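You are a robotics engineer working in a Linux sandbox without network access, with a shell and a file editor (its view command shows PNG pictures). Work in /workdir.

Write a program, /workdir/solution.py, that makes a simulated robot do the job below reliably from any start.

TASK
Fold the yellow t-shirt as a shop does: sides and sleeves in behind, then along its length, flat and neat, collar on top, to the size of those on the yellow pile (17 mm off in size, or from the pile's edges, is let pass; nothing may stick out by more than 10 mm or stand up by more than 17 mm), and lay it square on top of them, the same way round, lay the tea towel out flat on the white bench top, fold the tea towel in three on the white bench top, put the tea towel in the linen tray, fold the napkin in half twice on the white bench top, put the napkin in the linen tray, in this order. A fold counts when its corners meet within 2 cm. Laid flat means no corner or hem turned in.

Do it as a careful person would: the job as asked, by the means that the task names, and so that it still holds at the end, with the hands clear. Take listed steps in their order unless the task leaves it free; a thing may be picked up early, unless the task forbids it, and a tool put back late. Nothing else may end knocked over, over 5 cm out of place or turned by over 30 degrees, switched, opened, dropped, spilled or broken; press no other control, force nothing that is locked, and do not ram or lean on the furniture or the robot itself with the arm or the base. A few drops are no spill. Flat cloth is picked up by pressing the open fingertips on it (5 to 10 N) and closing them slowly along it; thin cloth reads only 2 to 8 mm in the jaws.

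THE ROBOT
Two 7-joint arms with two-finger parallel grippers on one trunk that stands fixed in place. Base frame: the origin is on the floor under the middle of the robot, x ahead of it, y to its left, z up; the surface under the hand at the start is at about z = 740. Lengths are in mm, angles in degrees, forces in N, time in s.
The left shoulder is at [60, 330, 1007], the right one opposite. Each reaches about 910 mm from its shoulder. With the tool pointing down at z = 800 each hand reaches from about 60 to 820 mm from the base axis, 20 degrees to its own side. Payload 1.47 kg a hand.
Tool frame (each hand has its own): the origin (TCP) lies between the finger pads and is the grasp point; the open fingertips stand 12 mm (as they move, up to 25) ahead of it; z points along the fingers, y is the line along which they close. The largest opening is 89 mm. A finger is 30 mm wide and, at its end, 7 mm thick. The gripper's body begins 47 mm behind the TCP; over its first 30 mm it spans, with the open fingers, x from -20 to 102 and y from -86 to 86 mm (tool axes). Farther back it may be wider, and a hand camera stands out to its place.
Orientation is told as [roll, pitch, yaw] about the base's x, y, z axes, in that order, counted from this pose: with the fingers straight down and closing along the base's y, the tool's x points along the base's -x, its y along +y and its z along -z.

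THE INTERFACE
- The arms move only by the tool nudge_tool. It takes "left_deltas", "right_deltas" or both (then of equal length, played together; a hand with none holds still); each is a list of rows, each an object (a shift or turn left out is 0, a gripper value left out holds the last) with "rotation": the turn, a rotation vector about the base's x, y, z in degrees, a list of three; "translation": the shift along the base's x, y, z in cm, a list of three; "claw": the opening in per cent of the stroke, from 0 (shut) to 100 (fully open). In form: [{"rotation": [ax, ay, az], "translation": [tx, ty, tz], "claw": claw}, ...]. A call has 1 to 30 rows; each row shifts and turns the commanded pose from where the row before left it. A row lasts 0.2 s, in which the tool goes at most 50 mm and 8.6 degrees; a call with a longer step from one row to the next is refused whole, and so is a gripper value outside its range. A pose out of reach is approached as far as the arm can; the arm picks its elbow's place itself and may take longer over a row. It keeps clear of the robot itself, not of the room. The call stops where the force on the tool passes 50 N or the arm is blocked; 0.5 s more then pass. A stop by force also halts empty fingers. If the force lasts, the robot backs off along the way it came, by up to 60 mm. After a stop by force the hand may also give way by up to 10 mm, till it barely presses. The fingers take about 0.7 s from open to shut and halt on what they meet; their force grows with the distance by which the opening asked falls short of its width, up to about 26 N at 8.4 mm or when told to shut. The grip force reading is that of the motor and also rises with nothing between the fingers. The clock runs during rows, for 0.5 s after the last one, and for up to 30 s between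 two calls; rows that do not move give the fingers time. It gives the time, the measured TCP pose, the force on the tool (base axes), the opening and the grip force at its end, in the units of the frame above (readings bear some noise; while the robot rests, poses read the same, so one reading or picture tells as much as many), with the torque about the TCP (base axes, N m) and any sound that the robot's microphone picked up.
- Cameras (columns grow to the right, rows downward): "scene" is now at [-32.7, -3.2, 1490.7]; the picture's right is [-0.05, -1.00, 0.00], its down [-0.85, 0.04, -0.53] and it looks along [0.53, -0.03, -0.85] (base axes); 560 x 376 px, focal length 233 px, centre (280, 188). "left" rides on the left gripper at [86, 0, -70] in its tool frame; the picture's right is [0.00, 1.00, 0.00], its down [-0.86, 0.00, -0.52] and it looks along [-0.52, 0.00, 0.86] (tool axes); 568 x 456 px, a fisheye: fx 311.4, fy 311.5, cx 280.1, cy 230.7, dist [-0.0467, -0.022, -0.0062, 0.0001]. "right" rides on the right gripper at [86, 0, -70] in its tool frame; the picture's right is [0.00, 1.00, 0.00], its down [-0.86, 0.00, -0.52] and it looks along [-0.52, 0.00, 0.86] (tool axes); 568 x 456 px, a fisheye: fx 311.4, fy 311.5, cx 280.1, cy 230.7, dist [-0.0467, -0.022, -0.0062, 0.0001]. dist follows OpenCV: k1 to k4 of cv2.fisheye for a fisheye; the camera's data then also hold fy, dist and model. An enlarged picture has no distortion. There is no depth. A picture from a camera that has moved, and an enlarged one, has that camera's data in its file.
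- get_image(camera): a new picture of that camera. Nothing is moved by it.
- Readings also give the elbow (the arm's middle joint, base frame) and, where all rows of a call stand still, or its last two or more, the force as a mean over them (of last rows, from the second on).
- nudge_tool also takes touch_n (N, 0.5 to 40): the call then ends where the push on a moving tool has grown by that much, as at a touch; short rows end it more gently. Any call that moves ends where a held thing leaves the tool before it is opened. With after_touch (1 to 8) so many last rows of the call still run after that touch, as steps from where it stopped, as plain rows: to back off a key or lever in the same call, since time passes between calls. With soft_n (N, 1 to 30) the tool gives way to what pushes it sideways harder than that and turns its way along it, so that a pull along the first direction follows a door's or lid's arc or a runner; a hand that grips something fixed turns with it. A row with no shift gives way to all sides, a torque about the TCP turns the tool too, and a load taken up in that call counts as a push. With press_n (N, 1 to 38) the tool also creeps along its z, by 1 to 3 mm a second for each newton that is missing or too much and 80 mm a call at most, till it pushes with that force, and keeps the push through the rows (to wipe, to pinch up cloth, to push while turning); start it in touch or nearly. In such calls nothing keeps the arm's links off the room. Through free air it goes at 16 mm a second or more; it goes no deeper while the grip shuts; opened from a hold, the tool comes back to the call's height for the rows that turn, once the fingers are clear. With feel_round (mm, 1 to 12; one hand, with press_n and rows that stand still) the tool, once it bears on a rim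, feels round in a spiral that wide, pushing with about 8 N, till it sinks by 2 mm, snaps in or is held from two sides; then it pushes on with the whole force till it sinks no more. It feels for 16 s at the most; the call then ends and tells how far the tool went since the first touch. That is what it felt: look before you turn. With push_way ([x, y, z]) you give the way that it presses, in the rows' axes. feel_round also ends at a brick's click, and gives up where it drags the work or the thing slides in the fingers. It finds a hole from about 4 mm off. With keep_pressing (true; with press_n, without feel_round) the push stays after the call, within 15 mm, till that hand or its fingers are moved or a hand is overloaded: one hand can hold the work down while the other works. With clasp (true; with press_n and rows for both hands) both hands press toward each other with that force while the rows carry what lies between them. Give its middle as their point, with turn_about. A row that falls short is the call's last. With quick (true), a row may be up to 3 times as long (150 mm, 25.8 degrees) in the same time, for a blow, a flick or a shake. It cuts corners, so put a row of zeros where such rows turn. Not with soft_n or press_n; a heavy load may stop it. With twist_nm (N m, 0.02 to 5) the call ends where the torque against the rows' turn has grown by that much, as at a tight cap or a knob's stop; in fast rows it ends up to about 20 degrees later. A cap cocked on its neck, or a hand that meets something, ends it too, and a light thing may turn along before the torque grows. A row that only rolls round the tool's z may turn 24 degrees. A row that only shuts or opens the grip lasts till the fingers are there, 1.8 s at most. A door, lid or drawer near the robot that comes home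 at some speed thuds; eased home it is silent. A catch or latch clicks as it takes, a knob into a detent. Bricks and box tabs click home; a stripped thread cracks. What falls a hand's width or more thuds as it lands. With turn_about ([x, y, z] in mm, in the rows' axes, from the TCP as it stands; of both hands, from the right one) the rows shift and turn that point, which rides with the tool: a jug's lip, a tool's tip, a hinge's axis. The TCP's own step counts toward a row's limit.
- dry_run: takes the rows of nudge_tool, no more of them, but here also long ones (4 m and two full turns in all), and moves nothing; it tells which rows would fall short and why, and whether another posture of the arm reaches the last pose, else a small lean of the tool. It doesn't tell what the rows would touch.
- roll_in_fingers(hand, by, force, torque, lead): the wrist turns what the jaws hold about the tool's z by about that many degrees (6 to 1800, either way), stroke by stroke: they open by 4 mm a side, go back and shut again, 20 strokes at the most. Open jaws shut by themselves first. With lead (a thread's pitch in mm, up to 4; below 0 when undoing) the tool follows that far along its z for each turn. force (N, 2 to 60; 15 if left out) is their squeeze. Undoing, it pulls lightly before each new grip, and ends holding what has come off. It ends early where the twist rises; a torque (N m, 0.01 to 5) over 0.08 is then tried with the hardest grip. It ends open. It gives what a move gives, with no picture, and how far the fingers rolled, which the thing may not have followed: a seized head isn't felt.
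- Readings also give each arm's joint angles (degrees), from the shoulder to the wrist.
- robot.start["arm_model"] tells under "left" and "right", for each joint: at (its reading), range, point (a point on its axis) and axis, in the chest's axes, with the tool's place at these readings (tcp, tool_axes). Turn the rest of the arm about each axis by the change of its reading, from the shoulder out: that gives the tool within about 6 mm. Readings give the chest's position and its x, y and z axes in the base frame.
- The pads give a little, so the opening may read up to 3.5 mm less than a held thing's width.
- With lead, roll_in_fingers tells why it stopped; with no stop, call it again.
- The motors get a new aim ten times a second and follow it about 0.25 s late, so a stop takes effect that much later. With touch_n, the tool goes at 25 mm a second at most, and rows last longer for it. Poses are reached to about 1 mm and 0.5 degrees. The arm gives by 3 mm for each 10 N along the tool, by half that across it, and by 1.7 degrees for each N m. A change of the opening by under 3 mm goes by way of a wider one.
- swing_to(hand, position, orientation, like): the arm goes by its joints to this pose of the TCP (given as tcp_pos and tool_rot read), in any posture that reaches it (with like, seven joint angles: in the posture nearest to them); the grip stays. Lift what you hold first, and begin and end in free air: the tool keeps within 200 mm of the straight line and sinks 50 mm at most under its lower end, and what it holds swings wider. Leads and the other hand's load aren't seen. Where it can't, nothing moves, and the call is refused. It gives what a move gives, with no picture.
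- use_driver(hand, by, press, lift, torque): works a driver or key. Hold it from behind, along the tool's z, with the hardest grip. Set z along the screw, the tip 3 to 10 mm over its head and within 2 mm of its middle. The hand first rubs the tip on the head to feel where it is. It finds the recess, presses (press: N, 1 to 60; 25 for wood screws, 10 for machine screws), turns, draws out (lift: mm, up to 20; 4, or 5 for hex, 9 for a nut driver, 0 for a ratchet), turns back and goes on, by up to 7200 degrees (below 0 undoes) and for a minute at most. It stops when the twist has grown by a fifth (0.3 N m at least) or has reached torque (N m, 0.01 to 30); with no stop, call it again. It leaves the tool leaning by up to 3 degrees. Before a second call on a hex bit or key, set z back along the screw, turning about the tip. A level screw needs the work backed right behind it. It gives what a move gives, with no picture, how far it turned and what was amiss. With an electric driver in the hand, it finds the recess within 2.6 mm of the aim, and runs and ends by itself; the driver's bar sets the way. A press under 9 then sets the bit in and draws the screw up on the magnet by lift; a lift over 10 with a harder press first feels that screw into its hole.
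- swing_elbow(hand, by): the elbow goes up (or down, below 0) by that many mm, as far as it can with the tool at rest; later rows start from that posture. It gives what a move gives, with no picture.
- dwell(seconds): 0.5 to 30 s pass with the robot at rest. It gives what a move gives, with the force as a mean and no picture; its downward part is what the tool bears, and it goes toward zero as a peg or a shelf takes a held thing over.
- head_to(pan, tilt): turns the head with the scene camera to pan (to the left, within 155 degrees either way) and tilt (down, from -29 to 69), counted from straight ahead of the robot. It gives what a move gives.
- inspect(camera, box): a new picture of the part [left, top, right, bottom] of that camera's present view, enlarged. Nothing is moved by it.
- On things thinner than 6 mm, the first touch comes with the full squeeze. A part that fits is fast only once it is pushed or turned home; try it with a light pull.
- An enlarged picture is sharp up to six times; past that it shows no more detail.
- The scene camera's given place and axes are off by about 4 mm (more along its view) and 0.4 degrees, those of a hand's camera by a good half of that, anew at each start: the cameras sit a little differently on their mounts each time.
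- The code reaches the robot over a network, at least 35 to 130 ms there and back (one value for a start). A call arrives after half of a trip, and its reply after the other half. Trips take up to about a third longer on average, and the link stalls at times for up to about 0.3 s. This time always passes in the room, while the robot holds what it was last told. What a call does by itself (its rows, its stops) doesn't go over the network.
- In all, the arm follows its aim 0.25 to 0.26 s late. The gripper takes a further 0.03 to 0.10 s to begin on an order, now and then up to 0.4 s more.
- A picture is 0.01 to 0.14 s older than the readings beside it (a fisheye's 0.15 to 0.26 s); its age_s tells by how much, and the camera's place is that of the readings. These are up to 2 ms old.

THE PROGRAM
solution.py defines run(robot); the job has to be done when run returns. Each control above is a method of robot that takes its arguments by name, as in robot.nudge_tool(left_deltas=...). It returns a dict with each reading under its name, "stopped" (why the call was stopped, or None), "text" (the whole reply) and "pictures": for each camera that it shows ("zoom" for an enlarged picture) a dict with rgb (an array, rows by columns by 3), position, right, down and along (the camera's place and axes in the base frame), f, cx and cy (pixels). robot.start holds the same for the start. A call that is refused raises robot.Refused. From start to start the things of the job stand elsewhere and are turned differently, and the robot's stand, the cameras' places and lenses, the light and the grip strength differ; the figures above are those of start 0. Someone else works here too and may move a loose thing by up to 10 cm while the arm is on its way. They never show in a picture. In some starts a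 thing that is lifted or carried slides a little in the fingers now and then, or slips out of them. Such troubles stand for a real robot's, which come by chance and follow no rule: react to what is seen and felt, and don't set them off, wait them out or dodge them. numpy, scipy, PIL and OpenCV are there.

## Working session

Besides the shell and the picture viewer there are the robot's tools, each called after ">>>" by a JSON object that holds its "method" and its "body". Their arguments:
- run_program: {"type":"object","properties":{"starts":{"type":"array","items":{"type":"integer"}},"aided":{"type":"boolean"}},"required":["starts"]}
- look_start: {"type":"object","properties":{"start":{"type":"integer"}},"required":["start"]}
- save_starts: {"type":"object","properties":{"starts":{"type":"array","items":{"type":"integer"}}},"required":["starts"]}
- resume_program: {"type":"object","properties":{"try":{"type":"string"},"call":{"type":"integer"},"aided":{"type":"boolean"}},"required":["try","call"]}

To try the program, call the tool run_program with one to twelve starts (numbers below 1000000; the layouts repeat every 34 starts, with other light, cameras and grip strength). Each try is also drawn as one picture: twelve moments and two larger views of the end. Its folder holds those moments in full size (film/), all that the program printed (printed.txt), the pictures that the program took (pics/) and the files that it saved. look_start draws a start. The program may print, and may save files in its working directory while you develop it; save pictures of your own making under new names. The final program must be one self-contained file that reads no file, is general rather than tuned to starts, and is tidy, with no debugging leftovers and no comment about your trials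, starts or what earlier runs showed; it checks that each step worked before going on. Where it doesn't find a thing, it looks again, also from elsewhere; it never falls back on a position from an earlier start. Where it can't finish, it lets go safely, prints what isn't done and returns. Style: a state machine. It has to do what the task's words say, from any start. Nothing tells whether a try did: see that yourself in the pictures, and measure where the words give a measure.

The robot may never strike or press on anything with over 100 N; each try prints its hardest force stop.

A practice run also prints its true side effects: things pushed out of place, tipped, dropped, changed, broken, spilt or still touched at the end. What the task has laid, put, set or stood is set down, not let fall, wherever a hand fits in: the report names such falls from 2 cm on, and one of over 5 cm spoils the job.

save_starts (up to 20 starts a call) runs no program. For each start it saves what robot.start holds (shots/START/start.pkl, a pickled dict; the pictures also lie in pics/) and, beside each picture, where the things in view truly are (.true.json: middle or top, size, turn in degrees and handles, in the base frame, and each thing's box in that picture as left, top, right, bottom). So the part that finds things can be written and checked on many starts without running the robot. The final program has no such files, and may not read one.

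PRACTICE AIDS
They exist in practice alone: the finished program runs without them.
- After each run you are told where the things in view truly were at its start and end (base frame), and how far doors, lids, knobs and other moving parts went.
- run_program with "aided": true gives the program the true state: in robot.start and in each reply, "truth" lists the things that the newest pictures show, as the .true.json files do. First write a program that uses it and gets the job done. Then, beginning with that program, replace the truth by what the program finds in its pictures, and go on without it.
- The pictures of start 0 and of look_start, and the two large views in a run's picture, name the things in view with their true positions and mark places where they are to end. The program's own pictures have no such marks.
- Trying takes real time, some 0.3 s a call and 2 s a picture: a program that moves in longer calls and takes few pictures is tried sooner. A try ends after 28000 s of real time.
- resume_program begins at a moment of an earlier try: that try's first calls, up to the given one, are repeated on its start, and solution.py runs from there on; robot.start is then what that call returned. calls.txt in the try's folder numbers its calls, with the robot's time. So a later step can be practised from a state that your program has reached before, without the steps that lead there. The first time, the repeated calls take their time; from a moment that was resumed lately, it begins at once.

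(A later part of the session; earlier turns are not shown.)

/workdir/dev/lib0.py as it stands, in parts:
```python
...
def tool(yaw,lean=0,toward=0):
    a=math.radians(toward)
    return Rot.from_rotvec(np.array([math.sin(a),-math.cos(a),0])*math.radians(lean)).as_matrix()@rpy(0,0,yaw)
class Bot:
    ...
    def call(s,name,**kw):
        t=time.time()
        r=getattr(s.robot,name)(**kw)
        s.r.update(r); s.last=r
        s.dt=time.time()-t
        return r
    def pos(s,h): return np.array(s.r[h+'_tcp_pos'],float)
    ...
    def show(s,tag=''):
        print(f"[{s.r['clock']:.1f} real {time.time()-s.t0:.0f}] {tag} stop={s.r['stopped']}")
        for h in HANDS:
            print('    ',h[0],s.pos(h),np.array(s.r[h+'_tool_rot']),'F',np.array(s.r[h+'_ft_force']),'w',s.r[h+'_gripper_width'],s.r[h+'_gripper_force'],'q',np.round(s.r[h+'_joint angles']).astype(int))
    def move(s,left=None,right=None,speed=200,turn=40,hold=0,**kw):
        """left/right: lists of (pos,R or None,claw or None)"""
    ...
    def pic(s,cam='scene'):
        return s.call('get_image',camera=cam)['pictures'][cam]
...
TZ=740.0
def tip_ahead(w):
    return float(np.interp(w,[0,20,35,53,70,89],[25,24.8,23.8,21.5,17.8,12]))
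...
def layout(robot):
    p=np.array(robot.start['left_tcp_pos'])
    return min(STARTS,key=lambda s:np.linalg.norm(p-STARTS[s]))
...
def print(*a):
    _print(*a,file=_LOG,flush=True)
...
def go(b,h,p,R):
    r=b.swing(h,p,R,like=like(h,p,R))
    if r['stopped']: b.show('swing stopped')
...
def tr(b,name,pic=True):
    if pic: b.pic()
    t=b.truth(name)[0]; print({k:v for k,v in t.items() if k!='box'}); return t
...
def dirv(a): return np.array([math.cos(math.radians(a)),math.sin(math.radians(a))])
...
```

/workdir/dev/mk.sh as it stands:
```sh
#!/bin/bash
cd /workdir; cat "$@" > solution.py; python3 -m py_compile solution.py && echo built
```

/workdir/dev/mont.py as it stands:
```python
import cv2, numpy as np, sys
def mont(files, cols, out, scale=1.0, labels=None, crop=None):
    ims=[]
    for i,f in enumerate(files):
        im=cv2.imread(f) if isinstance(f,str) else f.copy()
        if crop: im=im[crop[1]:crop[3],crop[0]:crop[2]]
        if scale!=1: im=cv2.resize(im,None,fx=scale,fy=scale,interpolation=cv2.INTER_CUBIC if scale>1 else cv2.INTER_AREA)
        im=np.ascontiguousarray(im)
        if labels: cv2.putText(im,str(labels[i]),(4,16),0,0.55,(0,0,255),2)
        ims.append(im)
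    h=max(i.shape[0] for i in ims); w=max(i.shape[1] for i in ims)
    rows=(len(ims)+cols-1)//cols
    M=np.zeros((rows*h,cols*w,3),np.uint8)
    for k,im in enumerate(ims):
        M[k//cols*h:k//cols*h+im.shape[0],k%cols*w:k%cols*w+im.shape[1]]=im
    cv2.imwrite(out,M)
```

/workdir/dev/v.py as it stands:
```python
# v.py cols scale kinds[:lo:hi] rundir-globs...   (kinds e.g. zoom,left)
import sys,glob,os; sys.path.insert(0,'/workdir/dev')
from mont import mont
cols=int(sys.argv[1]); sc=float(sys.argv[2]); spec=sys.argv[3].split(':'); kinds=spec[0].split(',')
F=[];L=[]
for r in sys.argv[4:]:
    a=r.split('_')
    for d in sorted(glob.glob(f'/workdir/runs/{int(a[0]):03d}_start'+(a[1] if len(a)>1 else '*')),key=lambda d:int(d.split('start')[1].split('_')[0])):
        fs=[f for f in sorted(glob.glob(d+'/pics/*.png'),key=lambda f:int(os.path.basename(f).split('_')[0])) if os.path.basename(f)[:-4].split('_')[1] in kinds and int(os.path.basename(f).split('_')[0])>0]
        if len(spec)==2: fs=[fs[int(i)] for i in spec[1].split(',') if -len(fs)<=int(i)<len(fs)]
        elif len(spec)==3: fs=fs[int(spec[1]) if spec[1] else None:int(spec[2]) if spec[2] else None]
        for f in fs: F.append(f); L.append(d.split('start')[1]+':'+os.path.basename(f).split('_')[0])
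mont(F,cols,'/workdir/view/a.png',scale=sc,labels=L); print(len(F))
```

>>> {"method": "run_program", "body": {"starts": [3,5,8,15,17,21,24,2,1,11,30], "aided": true}}

```text
start 3: the program ran to its end; ended at 15 s after 10 calls; force stops 0; side effects: none; picture: runs/006_start3/film.png
truly, at the start (base frame, mm): yellow t-shirt middle [456.0, 20.0, 742.0], its own corners (two of the hem, then the upper outer ends) [[224.0, 187.0, 742.0], [225.0, -146.0, 742.0], [571.0, -232.0, 743.0], [571.0, 273.0, 743.0]], the middle of its top edge [659.0, 20.0, 742.0], 100% lying open; tea towel middle [357.0, 383.0, 758.0], its own corners [[300.0, 450.0, 741.0], [387.0, 518.0, 752.0], [407.0, 267.0, 741.0], [280.0, 255.0, 741.0]], 28% lying open; white bench top top [565.0, 20.0, 740.0], turned 90.0 degrees; tray top [746.0, 478.0, 745.0], turned 84.0 degrees; napkin middle [367.0, -411.0, 740.0], its own corners [[239.0, -269.0, 740.0], [226.0, -539.0, 740.0], [495.0, -552.0, 740.0], [509.0, -283.0, 740.0]], 100% lying open; folded yellow t-shirt middle [645.0, -354.0, 771.0], turned -90.0 degrees; folded yellow t-shirt middle [651.0, -348.0, 750.0], turned -93.0 degrees
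truly, at the end (base frame, mm): yellow t-shirt middle [456.0, 20.0, 742.0], its own corners (two of the hem, then the upper outer ends) [[224.0, 187.0, 742.0], [225.0, -146.0, 742.0], [571.0, -232.0, 743.0], [571.0, 273.0, 743.0]], the middle of its top edge [659.0, 20.0, 742.0], 100% lying open; tea towel middle [357.0, 383.0, 758.0], its own corners [[300.0, 450.0, 741.0], [387.0, 518.0, 752.0], [407.0, 267.0, 741.0], [280.0, 255.0, 741.0]], 28% lying open; white bench top top [565.0, 20.0, 740.0], turned 90.0 degrees; napkin middle [366.0, -410.0, 741.0], its own corners [[269.0, -294.0, 740.0], [249.0, -525.0, 740.0], [463.0, -542.0, 740.0], [470.0, -284.0, 740.0]], 76% lying open; folded yellow t-shirt middle [645.0, -354.0, 771.0], turned -90.0 degrees; folded yellow t-shirt middle [651.0, -348.0, 750.0], turned -93.0 degrees

start 5: the program ran to its end; ended at 20 s after 10 calls; force stops 0; side effects: none; picture: runs/006_start5/film.png
truly, at the start (base frame, mm): yellow t-shirt middle [456.0, 20.0, 742.0], its own corners (two of the hem, then the upper outer ends) [[224.0, 187.0, 742.0], [225.0, -146.0, 742.0], [571.0, -232.0, 743.0], [571.0, 273.0, 743.0]], the middle of its top edge [659.0, 20.0, 742.0], 100% lying open; tea towel middle [357.0, 383.0, 758.0], its own corners [[300.0, 450.0, 741.0], [387.0, 518.0, 752.0], [407.0, 267.0, 741.0], [280.0, 255.0, 741.0]], 28% lying open; white bench top top [565.0, 20.0, 740.0], turned 90.0 degrees; tray top [640.0, 499.0, 745.0], turned 96.0 degrees; napkin middle [375.0, -413.0, 740.0], its own corners [[243.0, -275.0, 740.0], [238.0, -545.0, 740.0], [508.0, -550.0, 740.0], [513.0, -280.0, 740.0]], 100% lying open; linen tray middle [640.0, 499.0, 755.0], turned 96.0 degrees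; folded yellow t-shirt middle [794.0, -233.0, 771.0], turned -95.0 degrees
truly, at the end (base frame, mm): yellow t-shirt middle [456.0, 20.0, 742.0], its own corners (two of the hem, then the upper outer ends) [[224.0, 187.0, 742.0], [225.0, -146.0, 742.0], [571.0, -232.0, 743.0], [571.0, 273.0, 743.0]], the middle of its top edge [659.0, 20.0, 742.0], 100% lying open; tea towel middle [357.0, 383.0, 758.0], its own corners [[300.0, 450.0, 741.0], [387.0, 518.0, 752.0], [407.0, 267.0, 741.0], [280.0, 255.0, 741.0]], 28% lying open; white bench top top [565.0, 20.0, 740.0], turned 90.0 degrees; tray top [640.0, 499.0, 745.0], turned 96.0 degrees; napkin middle [376.0, -413.0, 740.0], its own corners [[284.0, -280.0, 740.0], [246.0, -523.0, 740.0], [472.0, -552.0, 740.0], [499.0, -293.0, 740.0]], 83% lying open; linen tray middle [640.0, 499.0, 755.0], turned 96.0 degrees

start 8: the program ran to its end; ended at 18 s after 10 calls; force stops 0; side effects: none; picture: runs/006_start8/film.png
truly, at the start (base frame, mm): yellow t-shirt middle [456.0, 20.0, 742.0], its own corners (two of the hem, then the upper outer ends) [[225.0, 187.0, 742.0], [225.0, -146.0, 742.0], [571.0, -232.0, 743.0], [571.0, 272.0, 743.0]], the middle of its top edge [659.0, 20.0, 742.0], 100% lying open; tea towel middle [357.0, 383.0, 758.0], its own corners [[300.0, 450.0, 741.0], [388.0, 518.0, 752.0], [407.0, 267.0, 741.0], [280.0, 255.0, 741.0]], 28% lying open; white bench top top [565.0, 20.0, 740.0], turned 90.0 degrees; tray top [697.0, 553.0, 745.0], turned 104.0 degrees; napkin middle [368.0, -408.0, 740.0], its own corners [[250.0, -258.0, 740.0], [218.0, -526.0, 740.0], [486.0, -558.0, 740.0], [518.0, -290.0, 740.0]], 100% lying open; folded yellow t-shirt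 middle [650.0, -355.0, 771.0], turned -87.0 degrees; folded yellow t-shirt middle [656.0, -348.0, 750.0], turned -89.0 degrees
truly, at the end (base frame, mm): yellow t-shirt middle [456.0, 20.0, 742.0], its own corners (two of the hem, then the upper outer ends) [[225.0, 187.0, 742.0], [225.0, -146.0, 742.0], [571.0, -232.0, 743.0], [571.0, 272.0, 743.0]], the middle of its top edge [659.0, 20.0, 742.0], 100% lying open; tea towel middle [357.0, 383.0, 758.0], its own corners [[300.0, 450.0, 741.0], [388.0, 518.0, 752.0], [407.0, 267.0, 741.0], [280.0, 255.0, 741.0]], 28% lying open; white bench top top [565.0, 20.0, 740.0], turned 90.0 degrees; tray top [697.0, 553.0, 745.0], turned 104.0 degrees; napkin middle [369.0, -411.0, 740.0], its own corners [[268.0, -268.0, 740.0], [240.0, -529.0, 740.0], [462.0, -555.0, 740.0], [504.0, -300.0, 740.0]], 88% lying open; folded yellow t-shirt middle [650.0, -355.0, 771.0], turned -87.0 degrees; folded yellow t-shirt middle [656.0, -348.0, 750.0], turned -89.0 degrees

start 15: the program ran to its end; ended at 16 s after 9 calls; force stops 0; side effects: none; picture: runs/006_start15/film.png
truly, at the start (base frame, mm): yellow t-shirt middle [456.0, 20.0, 742.0], its own corners (two of the hem, then the upper outer ends) [[225.0, 187.0, 742.0], [225.0, -146.0, 742.0], [571.0, -232.0, 743.0], [571.0, 272.0, 743.0]], the middle of its top edge [659.0, 20.0, 742.0], 100% lying open; tea towel middle [357.0, 383.0, 758.0], its own corners [[300.0, 450.0, 741.0], [388.0, 518.0, 752.0], [407.0, 267.0, 741.0], [280.0, 255.0, 741.0]], 28% lying open; white bench top top [565.0, 20.0, 740.0], turned 90.0 degrees; tray top [649.0, 594.0, 745.0], turned -178.0 degrees; napkin middle [399.0, -421.0, 740.0], its own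 corners [[250.0, -301.0, 740.0], [279.0, -570.0, 740.0], [548.0, -541.0, 740.0], [519.0, -272.0, 740.0]], 100% lying open; linen tray middle [649.0, 594.0, 755.0], turned -178.0 degrees
truly, at the end (base frame, mm): yellow t-shirt middle [456.0, 20.0, 742.0], its own corners (two of the hem, then the upper outer ends) [[225.0, 187.0, 742.0], [225.0, -146.0, 742.0], [571.0, -232.0, 743.0], [571.0, 272.0, 743.0]], the middle of its top edge [659.0, 20.0, 742.0], 100% lying open; tea towel middle [357.0, 383.0, 758.0], its own corners [[300.0, 450.0, 741.0], [388.0, 518.0, 752.0], [407.0, 267.0, 741.0], [280.0, 255.0, 741.0]], 28% lying open; white bench top top [565.0, 20.0, 740.0], turned 90.0 degrees; tray top [649.0, 594.0, 745.0], turned -178.0 degrees; napkin middle [398.0, -421.0, 740.0], its own corners [[281.0, -307.0, 740.0], [286.0, -549.0, 740.0], [519.0, -538.0, 740.0], [505.0, -288.0, 740.0]], 82% lying open; linen tray middle [649.0, 594.0, 755.0], turned -178.0 degrees; folded yellow t-shirt middle [772.0, -306.0, 771.0], turned -62.0 degrees; folded yellow t-shirt middle [774.0, -298.0, 750.0], turned -65.0 degrees

start 17: the program ran to its end; ended at 21 s after 10 calls; force stops 0; side effects: none; picture: runs/006_start17/film.png
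truly, at the start (base frame, mm): yellow t-shirt middle [456.0, 20.0, 742.0], its own corners (two of the hem, then the upper outer ends) [[225.0, 187.0, 742.0], [225.0, -146.0, 742.0], [571.0, -232.0, 743.0], [571.0, 272.0, 743.0]], the middle of its top edge [659.0, 20.0, 742.0], 100% lying open; tea towel middle [357.0, 383.0, 758.0], its own corners [[300.0, 450.0, 741.0], [388.0, 518.0, 752.0], [407.0, 267.0, 741.0], [280.0, 255.0, 741.0]], 28% lying open; white bench top top [565.0, 20.0, 740.0], turned 90.0 degrees; tray top [673.0, 612.0, 745.0], turned -136.0 degrees; napkin middle [384.0, -412.0, 740.0], its own corners [[242.0, -284.0, 740.0], [256.0, -554.0, 740.0], [526.0, -540.0, 740.0], [512.0, -270.0, 740.0]], 100% lying open; linen tray middle [673.0, 612.0, 755.0], turned -136.0 degrees
truly, at the end (base frame, mm): yellow t-shirt middle [456.0, 20.0, 742.0], its own corners (two of the hem, then the upper outer ends) [[225.0, 187.0, 742.0], [225.0, -146.0, 742.0], [571.0, -232.0, 743.0], [571.0, 272.0, 743.0]], the middle of its top edge [659.0, 20.0, 742.0], 100% lying open; tea towel middle [357.0, 383.0, 758.0], its own corners [[300.0, 450.0, 741.0], [388.0, 518.0, 752.0], [407.0, 267.0, 741.0], [280.0, 255.0, 741.0]], 28% lying open; white bench top top [565.0, 20.0, 740.0], turned 90.0 degrees; tray top [673.0, 612.0, 745.0], turned -136.0 degrees; napkin middle [383.0, -412.0, 740.0], its own corners [[287.0, -285.0, 740.0], [262.0, -531.0, 740.0], [486.0, -543.0, 740.0], [498.0, -285.0, 740.0]], 82% lying open; folded yellow t-shirt middle [755.0, -325.0, 771.0], turned -59.0 degrees; folded yellow t-shirt middle [756.0, -316.0, 750.0], turned -61.0 degrees; linen tray middle [673.0, 612.0, 755.0], turned -136.0 degrees

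start 21: the program ran to its end; ended at 18 s after 10 calls; force stops 0; side effects: none; picture: runs/006_start21/film.png
truly, at the start (base frame, mm): yellow t-shirt middle [456.0, 20.0, 742.0], its own corners (two of the hem, then the upper outer ends) [[224.0, 187.0, 742.0], [225.0, -146.0, 742.0], [571.0, -232.0, 743.0], [571.0, 273.0, 743.0]], the middle of its top edge [659.0, 20.0, 742.0], 100% lying open; tea towel middle [357.0, 383.0, 758.0], its own corners [[300.0, 450.0, 741.0], [387.0, 518.0, 752.0], [407.0, 267.0, 741.0], [280.0, 255.0, 741.0]], 28% lying open; white bench top top [565.0, 20.0, 740.0], turned 90.0 degrees; tray top [775.0, 510.0, 745.0], turned -96.0 degrees; napkin middle [353.0, -412.0, 740.0], its own corners [[247.0, -253.0, 740.0], [195.0, -518.0, 740.0], [460.0, -570.0, 740.0], [512.0, -305.0, 740.0]], 100% lying open; linen tray middle [775.0, 510.0, 755.0], turned -96.0 degrees
truly, at the end (base frame, mm): yellow t-shirt middle [456.0, 20.0, 742.0], its own corners (two of the hem, then the upper outer ends) [[224.0, 187.0, 742.0], [225.0, -146.0, 742.0], [571.0, -232.0, 743.0], [571.0, 273.0, 743.0]], the middle of its top edge [659.0, 20.0, 742.0], 100% lying open; tea towel middle [357.0, 383.0, 758.0], its own corners [[300.0, 450.0, 741.0], [387.0, 518.0, 752.0], [407.0, 267.0, 741.0], [280.0, 255.0, 741.0]], 28% lying open; white bench top top [565.0, 20.0, 740.0], turned 90.0 degrees; tray top [775.0, 510.0, 745.0], turned -96.0 degrees; napkin middle [354.0, -412.0, 741.0], its own corners [[285.0, -267.0, 740.0], [208.0, -504.0, 740.0], [437.0, -562.0, 740.0], [493.0, -314.0, 740.0]], 82% lying open; linen tray middle [775.0, 510.0, 755.0], turned -96.0 degrees; folded yellow t-shirt middle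 [771.0, -360.0, 771.0], turned -68.0 degrees; folded yellow t-shirt middle [774.0, -352.0, 750.0], turned -71.0 degrees

start 24: the program ran to its end; ended at 25 s after 10 calls; force stops 0; side effects: none; picture: runs/006_start24/film.png
truly, at the start (base frame, mm): yellow t-shirt middle [456.0, 20.0, 742.0], its own corners (two of the hem, then the upper outer ends) [[225.0, 187.0, 742.0], [225.0, -146.0, 742.0], [571.0, -232.0, 743.0], [571.0, 272.0, 743.0]], the middle of its top edge [659.0, 20.0, 742.0], 100% lying open; tea towel middle [357.0, 383.0, 758.0], its own corners [[300.0, 450.0, 741.0], [388.0, 518.0, 752.0], [407.0, 267.0, 741.0], [280.0, 255.0, 741.0]], 28% lying open; white bench top top [565.0, 20.0, 740.0], turned 90.0 degrees; tray top [723.0, 585.0, 745.0], turned -21.0 degrees; napkin middle [376.0, -420.0, 740.0], its own corners [[218.0, -314.0, 740.0], [270.0, -578.0, 740.0], [534.0, -526.0, 740.0], [482.0, -262.0, 740.0]], 100% lying open; linen tray middle [723.0, 585.0, 755.0], turned -21.0 degrees
truly, at the end (base frame, mm): yellow t-shirt middle [456.0, 20.0, 742.0], its own corners (two of the hem, then the upper outer ends) [[225.0, 187.0, 742.0], [225.0, -146.0, 742.0], [571.0, -232.0, 743.0], [571.0, 272.0, 743.0]], the middle of its top edge [659.0, 20.0, 742.0], 100% lying open; tea towel middle [357.0, 383.0, 758.0], its own corners [[300.0, 450.0, 741.0], [388.0, 518.0, 752.0], [407.0, 267.0, 741.0], [280.0, 255.0, 741.0]], 28% lying open; white bench top top [565.0, 20.0, 740.0], turned 90.0 degrees; napkin middle [391.0, -419.0, 740.0], its own corners [[241.0, -312.0, 740.0], [294.0, -575.0, 740.0], [549.0, -490.0, 740.0], [505.0, -294.0, 740.0]], 90% lying open; folded yellow t-shirt middle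 [763.0, -324.0, 771.0], turned -110.0 degrees; folded yellow t-shirt middle [770.0, -320.0, 750.0], turned -113.0 degrees; linen tray middle [723.0, 585.0, 755.0], turned -21.0 degrees

start 2: the program ran to its end; ended at 19 s after 10 calls; force stops 0; side effects: none; picture: runs/006_start2/film.png
truly, at the start (base frame, mm): yellow t-shirt middle [456.0, 70.0, 742.0], its own corners (two of the hem, then the upper outer ends) [[224.0, 237.0, 742.0], [225.0, -96.0, 742.0], [571.0, -182.0, 743.0], [571.0, 323.0, 743.0]], the middle of its top edge [659.0, 70.0, 742.0], 100% lying open; tea towel middle [357.0, 433.0, 758.0], its own corners [[300.0, 500.0, 741.0], [387.0, 568.0, 752.0], [407.0, 317.0, 741.0], [280.0, 305.0, 741.0]], 28% lying open; white bench top top [565.0, 70.0, 740.0], turned 90.0 degrees; tray top [704.0, 574.0, 745.0], turned -97.0 degrees; napkin middle [363.0, -372.0, 740.0], its own corners [[196.0, -280.0, 740.0], [271.0, -539.0, 740.0], [530.0, -464.0, 740.0], [455.0, -205.0, 740.0]], 100% lying open; linen tray middle [704.0, 574.0, 755.0], turned -97.0 degrees; folded yellow t-shirt middle [754.0, -271.0, 771.0], turned -101.0 degrees; folded yellow t-shirt middle [761.0, -266.0, 750.0], turned -104.0 degrees
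truly, at the end (base frame, mm): yellow t-shirt middle [456.0, 70.0, 742.0], its own corners (two of the hem, then the upper outer ends) [[224.0, 237.0, 742.0], [225.0, -96.0, 742.0], [571.0, -182.0, 743.0], [571.0, 323.0, 743.0]], the middle of its top edge [659.0, 70.0, 742.0], 100% lying open; tea towel middle [357.0, 433.0, 758.0], its own corners [[300.0, 500.0, 741.0], [387.0, 568.0, 752.0], [407.0, 317.0, 741.0], [280.0, 305.0, 741.0]], 28% lying open; white bench top top [565.0, 70.0, 740.0], turned 90.0 degrees; tray top [704.0, 574.0, 745.0], turned -97.0 degrees; napkin middle [360.0, -342.0, 740.0], its own corners [[201.0, -251.0, 740.0], [274.0, -510.0, 740.0], [530.0, -423.0, 740.0], [431.0, -174.0, 740.0]], 96% lying open; linen tray middle [704.0, 574.0, 755.0], turned -97.0 degrees; folded yellow t-shirt middle [754.0, -271.0, 771.0], turned -101.0 degrees; folded yellow t-shirt middle [761.0, -266.0, 750.0], turned -104.0 degrees

start 1: the program ran to its end; ended at 22 s after 11 calls; force stops 0; side effects: ew towel is still touched; picture: runs/006_start1/film.png
truly, at the start (base frame, mm): yellow t-shirt middle [456.0, -30.0, 742.0], its own corners (two of the hem, then the upper outer ends) [[225.0, 137.0, 742.0], [225.0, -196.0, 742.0], [571.0, -282.0, 743.0], [571.0, 223.0, 743.0]], the middle of its top edge [659.0, -30.0, 742.0], 100% lying open; tea towel middle [357.0, 333.0, 758.0], its own corners [[300.0, 400.0, 741.0], [387.0, 468.0, 752.0], [407.0, 217.0, 741.0], [280.0, 205.0, 741.0]], 28% lying open; white bench top top [565.0, -30.0, 740.0], turned 90.0 degrees; tray top [652.0, 369.0, 745.0], turned -4.0 degrees; napkin middle [384.0, -475.0, 740.0], its own corners [[239.0, -351.0, 740.0], [260.0, -620.0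, 740.0], [529.0, -599.0, 740.0], [508.0, -330.0, 740.0]], 100% lying open; linen tray middle [652.0, 369.0, 755.0], turned -4.0 degrees
truly, at the end (base frame, mm): yellow t-shirt middle [456.0, -30.0, 742.0], its own corners (two of the hem, then the upper outer ends) [[225.0, 137.0, 742.0], [225.0, -196.0, 742.0], [571.0, -282.0, 743.0], [571.0, 223.0, 743.0]], the middle of its top edge [659.0, -30.0, 742.0], 100% lying open; tea towel middle [354.0, 331.0, 770.0], its own corners [[300.0, 400.0, 741.0], [388.0, 468.0, 752.0], [406.0, 216.0, 741.0], [302.0, 222.0, 856.0]], 27% lying open; white bench top top [565.0, -30.0, 740.0], turned 90.0 degrees; tray top [652.0, 369.0, 745.0], turned -4.0 degrees; napkin middle [384.0, -475.0, 740.0], its own corners [[239.0, -351.0, 740.0], [260.0, -620.0, 740.0], [529.0, -599.0, 740.0], [508.0, -330.0, 740.0]], 100% lying open; linen tray middle [652.0, 369.0, 755.0], turned -4.0 degrees

start 11: the program ran to its end; ended at 17 s after 10 calls; force stops 0; side effects: ew towel is still touched; picture: runs/006_start11/film.png
truly, at the start (base frame, mm): yellow t-shirt middle [456.0, -30.0, 742.0], its own corners (two of the hem, then the upper outer ends) [[225.0, 137.0, 742.0], [225.0, -196.0, 742.0], [571.0, -282.0, 743.0], [571.0, 222.0, 743.0]], the middle of its top edge [659.0, -30.0, 742.0], 100% lying open; tea towel middle [357.0, 333.0, 758.0], its own corners [[300.0, 400.0, 741.0], [388.0, 468.0, 752.0], [407.0, 217.0, 741.0], [280.0, 205.0, 741.0]], 28% lying open; white bench top top [565.0, -30.0, 740.0], turned 90.0 degrees; tray top [565.0, 643.0, 745.0], turned -8.0 degrees; napkin middle [386.0, -473.0, 740.0], its own corners [[256.0, -333.0, 740.0], [246.0, -603.0, 740.0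], [516.0, -613.0, 740.0], [526.0, -343.0, 740.0]], 100% lying open
truly, at the end (base frame, mm): yellow t-shirt middle [456.0, -30.0, 742.0], its own corners (two of the hem, then the upper outer ends) [[225.0, 137.0, 742.0], [225.0, -196.0, 742.0], [571.0, -282.0, 743.0], [571.0, 222.0, 743.0]], the middle of its top edge [659.0, -30.0, 742.0], 100% lying open; tea towel middle [353.0, 326.0, 761.0], its own corners [[300.0, 400.0, 741.0], [386.0, 469.0, 751.0], [408.0, 215.0, 741.0], [271.0, 208.0, 818.0]], 32% lying open; white bench top top [565.0, -30.0, 740.0], turned 90.0 degrees; tray top [565.0, 643.0, 745.0], turned -8.0 degrees; napkin middle [386.0, -473.0, 740.0], its own corners [[256.0, -333.0, 740.0], [246.0, -603.0, 740.0], [516.0, -613.0, 740.0], [526.0, -343.0, 740.0]], 100% lying open; linen tray middle [565.0, 643.0, 755.0], turned -8.0 degrees

start 30: the program ran to its end; ended at 26 s after 11 calls; force stops 0; side effects: ew towel is still touched; picture: runs/006_start30/film.png
truly, at the start (base frame, mm): yellow t-shirt middle [456.0, -30.0, 742.0], its own corners (two of the hem, then the upper outer ends) [[225.0, 137.0, 742.0], [225.0, -196.0, 742.0], [571.0, -282.0, 743.0], [571.0, 223.0, 743.0]], the middle of its top edge [659.0, -30.0, 742.0], 100% lying open; tea towel middle [357.0, 333.0, 758.0], its own corners [[300.0, 400.0, 741.0], [387.0, 468.0, 752.0], [407.0, 217.0, 741.0], [280.0, 205.0, 741.0]], 28% lying open; white bench top top [565.0, -30.0, 740.0], turned 90.0 degrees; tray top [731.0, 457.0, 745.0], turned -76.0 degrees; napkin middle [369.0, -484.0, 740.0], its own corners [[270.0, -321.0, 740.0], [206.0, -583.0, 740.0], [468.0, -647.0, 740.0], [532.0, -385.0, 740.0]], 100% lying open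; linen tray middle [731.0, 457.0, 755.0], turned -76.0 degrees
truly, at the end (base frame, mm): yellow t-shirt middle [456.0, -30.0, 742.0], its own corners (two of the hem, then the upper outer ends) [[225.0, 137.0, 742.0], [225.0, -196.0, 742.0], [571.0, -282.0, 743.0], [571.0, 223.0, 743.0]], the middle of its top edge [659.0, -30.0, 742.0], 100% lying open; tea towel middle [352.0, 326.0, 761.0], its own corners [[300.0, 400.0, 741.0], [388.0, 468.0, 752.0], [407.0, 216.0, 741.0], [299.0, 211.0, 820.0]], 32% lying open; white bench top top [565.0, -30.0, 740.0], turned 90.0 degrees; tray top [731.0, 457.0, 745.0], turned -76.0 degrees; napkin middle [369.0, -484.0, 740.0], its own corners [[270.0, -321.0, 740.0], [206.0, -583.0, 740.0], [468.0, -647.0, 740.0], [532.0, -385.0, 740.0]], 100% lying open; linen tray middle [731.0, 457.0, 755.0], turned -76.0 degrees
```

View /workdir/view/a.png

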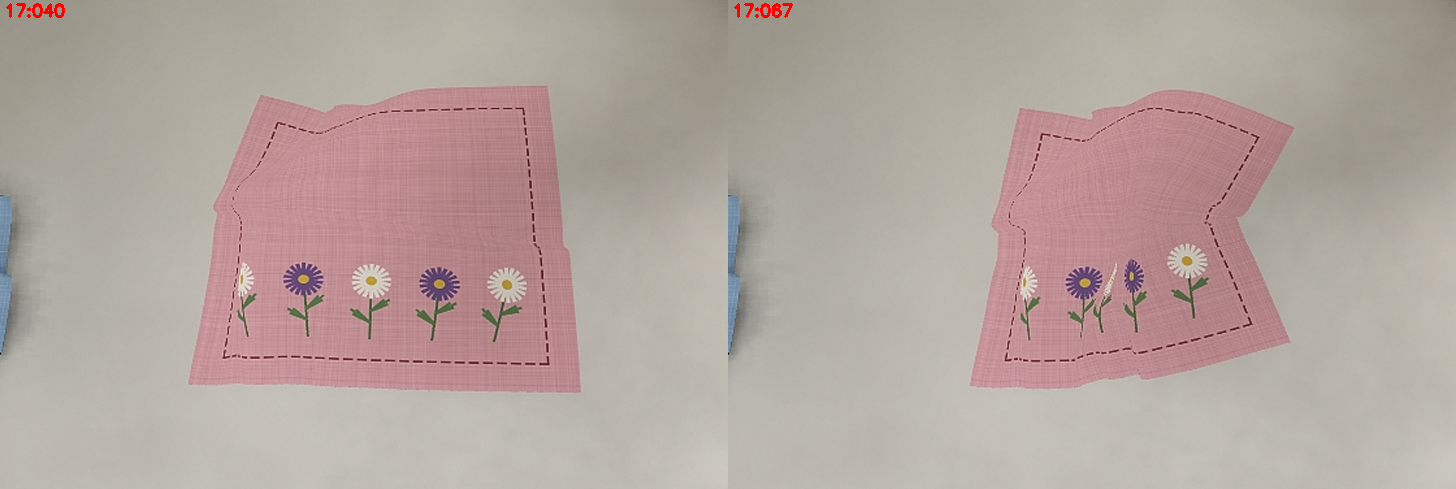

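```bash
cd /workdir; for s in 3 5 21 24 2 1 11 30; do echo == $s; grep -A2 -E "pressed|half|pinched|lifted" runs/006_start$s/log.txt | grep -v "^     l" | cut -c1-100 | paste - - | sed 's/ stop=None//; s/  */ /g' | cut -c1-130; done; python3 dev/v.py 6 0.55 right 6_3 6_5 6_21 6_24 6_2 6_30
```

```text
== 3
[6.9 real 24] pressed	 r [ 367.3 -409.8 753.2] [ 0.1 0.1 177.1] F [-0.5 0.4 7.7] w 89.0 0.2 q [ -9 1 -5 160 
[10.3 real 47] half	 r [ 368.4 -410.3 766.1] [ 0. 0.3 177.1] F [-0.7 -0.9 8. ] w 28.6 0.4 q [ -9 -2 -5 160 
[13.1 real 74] pinched	 r [ 367.8 -410.3 765.4] [ 0.1 0. 177.2] F [-1.8 2.5 12.5] w 0.0 22.6 q [ -9 -2 -5 160 
[14.2 real 86] lifted stop=stopped in row 3 (right hand): the held thing left the tool; the commande	 r [ 368.4 -410.2 783.2] [ 0.
== 5
[6.9 real 23] pressed	 r [ 377.3 -412.5 761.8] [ 0.1 0. 179.1] F [-2. 0.3 7.3] w 60.4 1.0 q [-13 0 -1 158 
[11.3 real 50] half	 r [ 377.8 -412.5 766.1] [ 0.1 0. 178.9] F [0.8 1.1 6.1] w 18.8 0.5 q [-13 0 -1 158 0 
[18.5 real 104] pinched	 r [ 377.7 -412.6 765.5] [ 0.1 -0.1 179.1] F [ 0.9 -0.3 6. ] w 0.0 0.4 q [-13 0 -1 158 
[20.2 real 114] lifted	 r [ 373.5 -411.4 848.1] [ 0.2 0. 179.1] F [ 0.4 -0.1 -0.5] w 0.0 0.1 q [-13 -17 -2 156 -
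== 21
[6.5 real 22] pressed	 r [ 356.8 -411.2 761.3] [ 0. 0.4 168.9] F [-0.9 0.7 13.3] w 61.4 3.7 q [-76 -5 64 162 
[9.4 real 43] half	 r [ 356.6 -411.1 766.2] [ 0. 0.5 168.9] F [ 0.5 -1.1 11.4] w 20.0 0.7 q [-74 -7 62 162 
[16.7 real 104] pinched	 r [ 355.8 -410.5 765.6] [ 0.1 0.6 169. ] F [0.9 0.4 7.4] w 0.5 0.0 q [-73 -8 62 162 18 
[17.7 real 113] lifted stop=stopped in row 3 (right hand): the held thing left the tool; the command	 r [ 353.8 -411.5 780.9] [ 0.
== 24
[6.4 real 21] pressed	 r [ 490.7 -397.2 762.1] [ 0. 0. -169.] F [0. 0. 7.8] w 60.6 1.8 q [ -7 16 -2 136 1 
[10.7 real 48] half	 r [ 491.5 -396.7 766.3] [ 0.1 0.3 -168.8] F [0.8 0. 6.2] w 18.5 0.7 q [ -7 15 -2 136 
[23.1 real 127] pinched	 r [ 491.2 -397.1 765.5] [ 0.4 0.4 -168.8] F [-1.2 0.7 8.1] w 0.0 22.8 q [ -7 15 -2 13
[24.5 real 138] lifted	 r [ 486.3 -394.6 846.1] [ 0.4 0.4 -168.8] F [ 0.3 -0.3 0.1] w 0.0 22.4 q [ -6 3 -2 13
== 2
[6.7 real 20] pressed	 r [ 328.9 -256.5 761.2] [ 0.4 0.1 -164.1] F [-1.7 -1.3 7.9] w 60.8 1.8 q [-29 -11 51 16
[9.3 real 39] half	 r [ 330.2 -255.7 766.1] [ 0.5 0.2 -163.7] F [1.3 0.2 4.8] w 19.2 0.1 q [-28 -12 50 167 
[17.2 real 97] pinched	 r [ 329.2 -255.8 765.5] [ 0.2 0.2 -163.8] F [-2.7 -0.5 13.8] w 0.0 23.2 q [-28 -12 50 16
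[18.7 real 106] lifted	 r [ 327.4 -256.5 847.6] [ 0.2 0.3 -163.9] F [ 0.4 0.8 -0.8] w 0.0 22.5 q [-19 -34 38 16
== 1
[10.6 real 40] pressed	 r [312.5 235.9 762.4] [ 0.1 0.3 -134.9] F [-0.7 -0.2 7.1] w 60.6 2.0 q [65 43 1 90 -1 47
[13.3 real 61] half	 r [314.1 236.3 766.7] [ 0.2 0.4 -135. ] F [ 2. -0.3 6.8] w 18.8 0.8 q [65 43 1 89 -2 47
[20.3 real 110] pinched	 r [313.6 236.8 766.2] [ -0.2 0.2 -135.2] F [ 0.3 -0.6 6.2] w 3.2 12.2 q [65 43 1 89 -1 48
[21.7 real 123] lifted	 r [311.3 231.9 845.8] [ -0.1 0. -135.2] F [-0.4 0.1 -1. ] w 3.2 12.3 q [64 35 2 88 -1 56
== 11
[10.9 real 41] pressed	 r [315.5 236.2 765.1] [ -0.2 0.1 -135. ] F [-0.2 -1.8 7.1] w 45.2 1.0 q [65 43 1 89 -1 48
[15.6 real 86] pinched	 r [316.1 236.4 766.4] [ -0.4 0.2 -135.2] F [1.5 0.2 3.8] w 2.2 28.1 q [65 43 1 89 -1 47 21
[17.0 real 106] lifted	 r [312.4 234.1 846.9] [ -0.4 0.1 -135.1] F [ 0.2 -0.2 0.4] w 1.5 28.1 q [64 35 2 88 -1 57
== 30
[12.3 real 42] pressed	 r [295.3 220.4 761.2] [ -0.5 -0.2 135.1] F [ 0.5 -0.5 7.2] w 61.1 1.7 q [ 68 39 -2 97 1 
[16.3 real 71] half	 r [295.6 221.2 766.5] [ -0.6 -0.3 135. ] F [1. 0.8 8.1] w 20.0 1.1 q [ 68 39 -2 96 2 44
[23.9 real 132] pinched	 r [295.5 220.3 766.1] [ -0.1 -0.2 135.3] F [ 0.4 -2.2 7.8] w 4.5 4.9 q [ 68 39 -1 96 2 
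[25.4 real 145] lifted	 r [294.2 216.6 845.2] [ 0. -0.2 135.3] F [ 0.7 -0.4 -0.6] w 2.1 23.9 q [ 68 31 -2 95 1 
18
```

View /workdir/view/a.png

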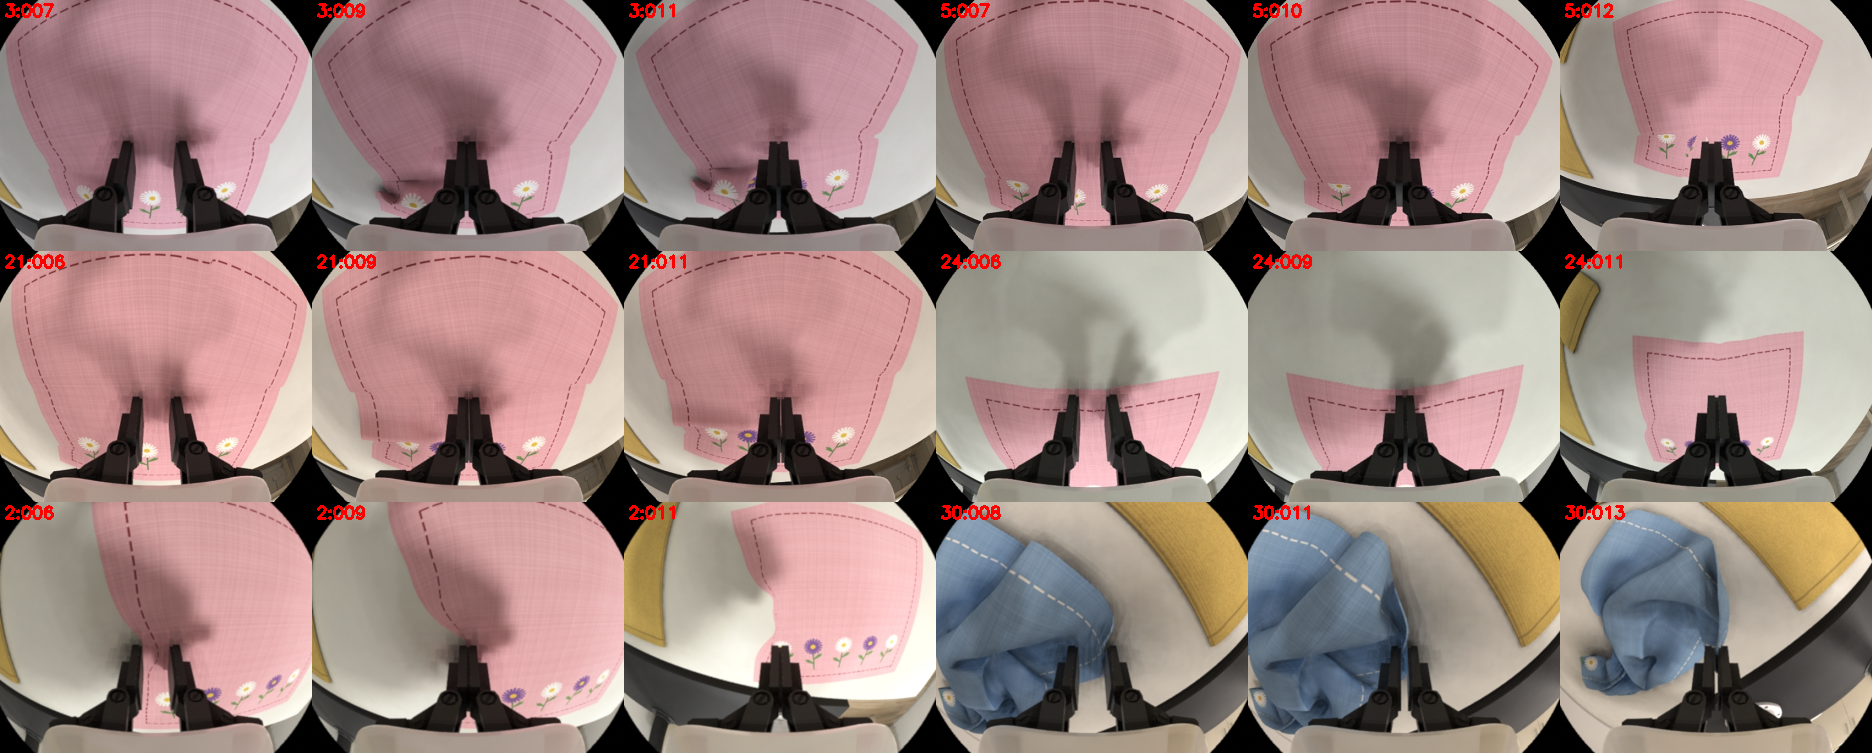

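```bash
cd /workdir; cat > dev/e5.py <<'E'
def pinch3(b,h,xy,R,opening,force,step=6,twist=0,extra=0,swing=True):
    pct=opening/.89
    zc=TZ+tip_ahead(opening)+extra
    if swing: go(b,h,[*xy,zc+90],R)
    b.move(**{h:([*xy,zc+5],R,pct)},speed=150,hold=2)
    b.call('nudge_tool',**{h+'_deltas':[{'translation':[0,0,0]}]*6},press_n=force); b.show('pressed')
    n=max(1,round(opening/step))
    cl=np.linspace(pct,0,n+1)[1:]
    rows=[{'claw':float(v),'translation':[0,0,-.01],'rotation':[0,0,twist/n]} for v in cl]+[{'translation':[0,0,0]}]*4
    b.call('nudge_tool',**{h+'_deltas':rows},press_n=force)
    b.show('pinched'); b.pic(h)
def run(robot):
    b=Bot(robot); L=layout(robot); print('layout',L)
    b.scene=robot.start['pictures']['scene']
    t=tr(b,'napkin',0); c=np.array(t['own_corners'])[:,:2]
    h='right'; m=c.mean(0); e=c[3]-c[0]; a=math.degrees(math.atan2(e[1],e[0]))
    p=m
    if L in(3,5):
        p=c[3]-dirv(a+45)*18; pinch3(b,h,p,tool(a+45+180),80,{3:7,5:15}[L])
    elif L==8: pinch3(b,h,p,tool(a+180),50,22)
    elif L==15: pinch3(b,h,p,tool(a+180),60,7,step=60)
    elif L==17:
        p=m+dirv(a+90)*125; pinch3(b,h,p,tool(a+180,2.5,a-90),60,8,extra=1.5)
    elif L==21:
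        pinch3(b,h,p,tool(a+180),40,10); b.move(right=(b.pos(h)+[0,0,6],)); b.move(right=(None,None,45),hold=2); b.pic(h); pinch3(b,h,p,tool(a+180),40,10,swing=False)
    elif L==24: pinch3(b,h,p,tool(a+180,20,a),60,8,extra=4)
    elif L==2: pinch3(b,h,p,tool(a+135),60,8)
    elif L==1: pinch3(b,h,p,tool(a+160),50,8,twist=45)
    elif L==11:
        p=m+dirv(a+90)*160; go(b,h,[*p,850],tool(a+180)); b.move(right=([*p,770],None,0),hold=2); b.call('nudge_tool',right_deltas=[{'translation':[0,0,0]}]*6,press_n=5); b.show('on table')
        q=b.pos(h); d=np.r_[-dirv(a+90),0]
        b.move(right=[(q+d*35,),(q+d*55+[0,0,8],)],speed=25); b.pic(h); tr(b,'napkin'); p=(q+d*55)[:2]
    b.move(**{h:([*p,850],None,0)},speed=100); b.show('lifted'); b.pic(h); tr(b,'napkin')
E
dev/mk.sh dev/lib0.py dev/e5.py
```

```text
built
```

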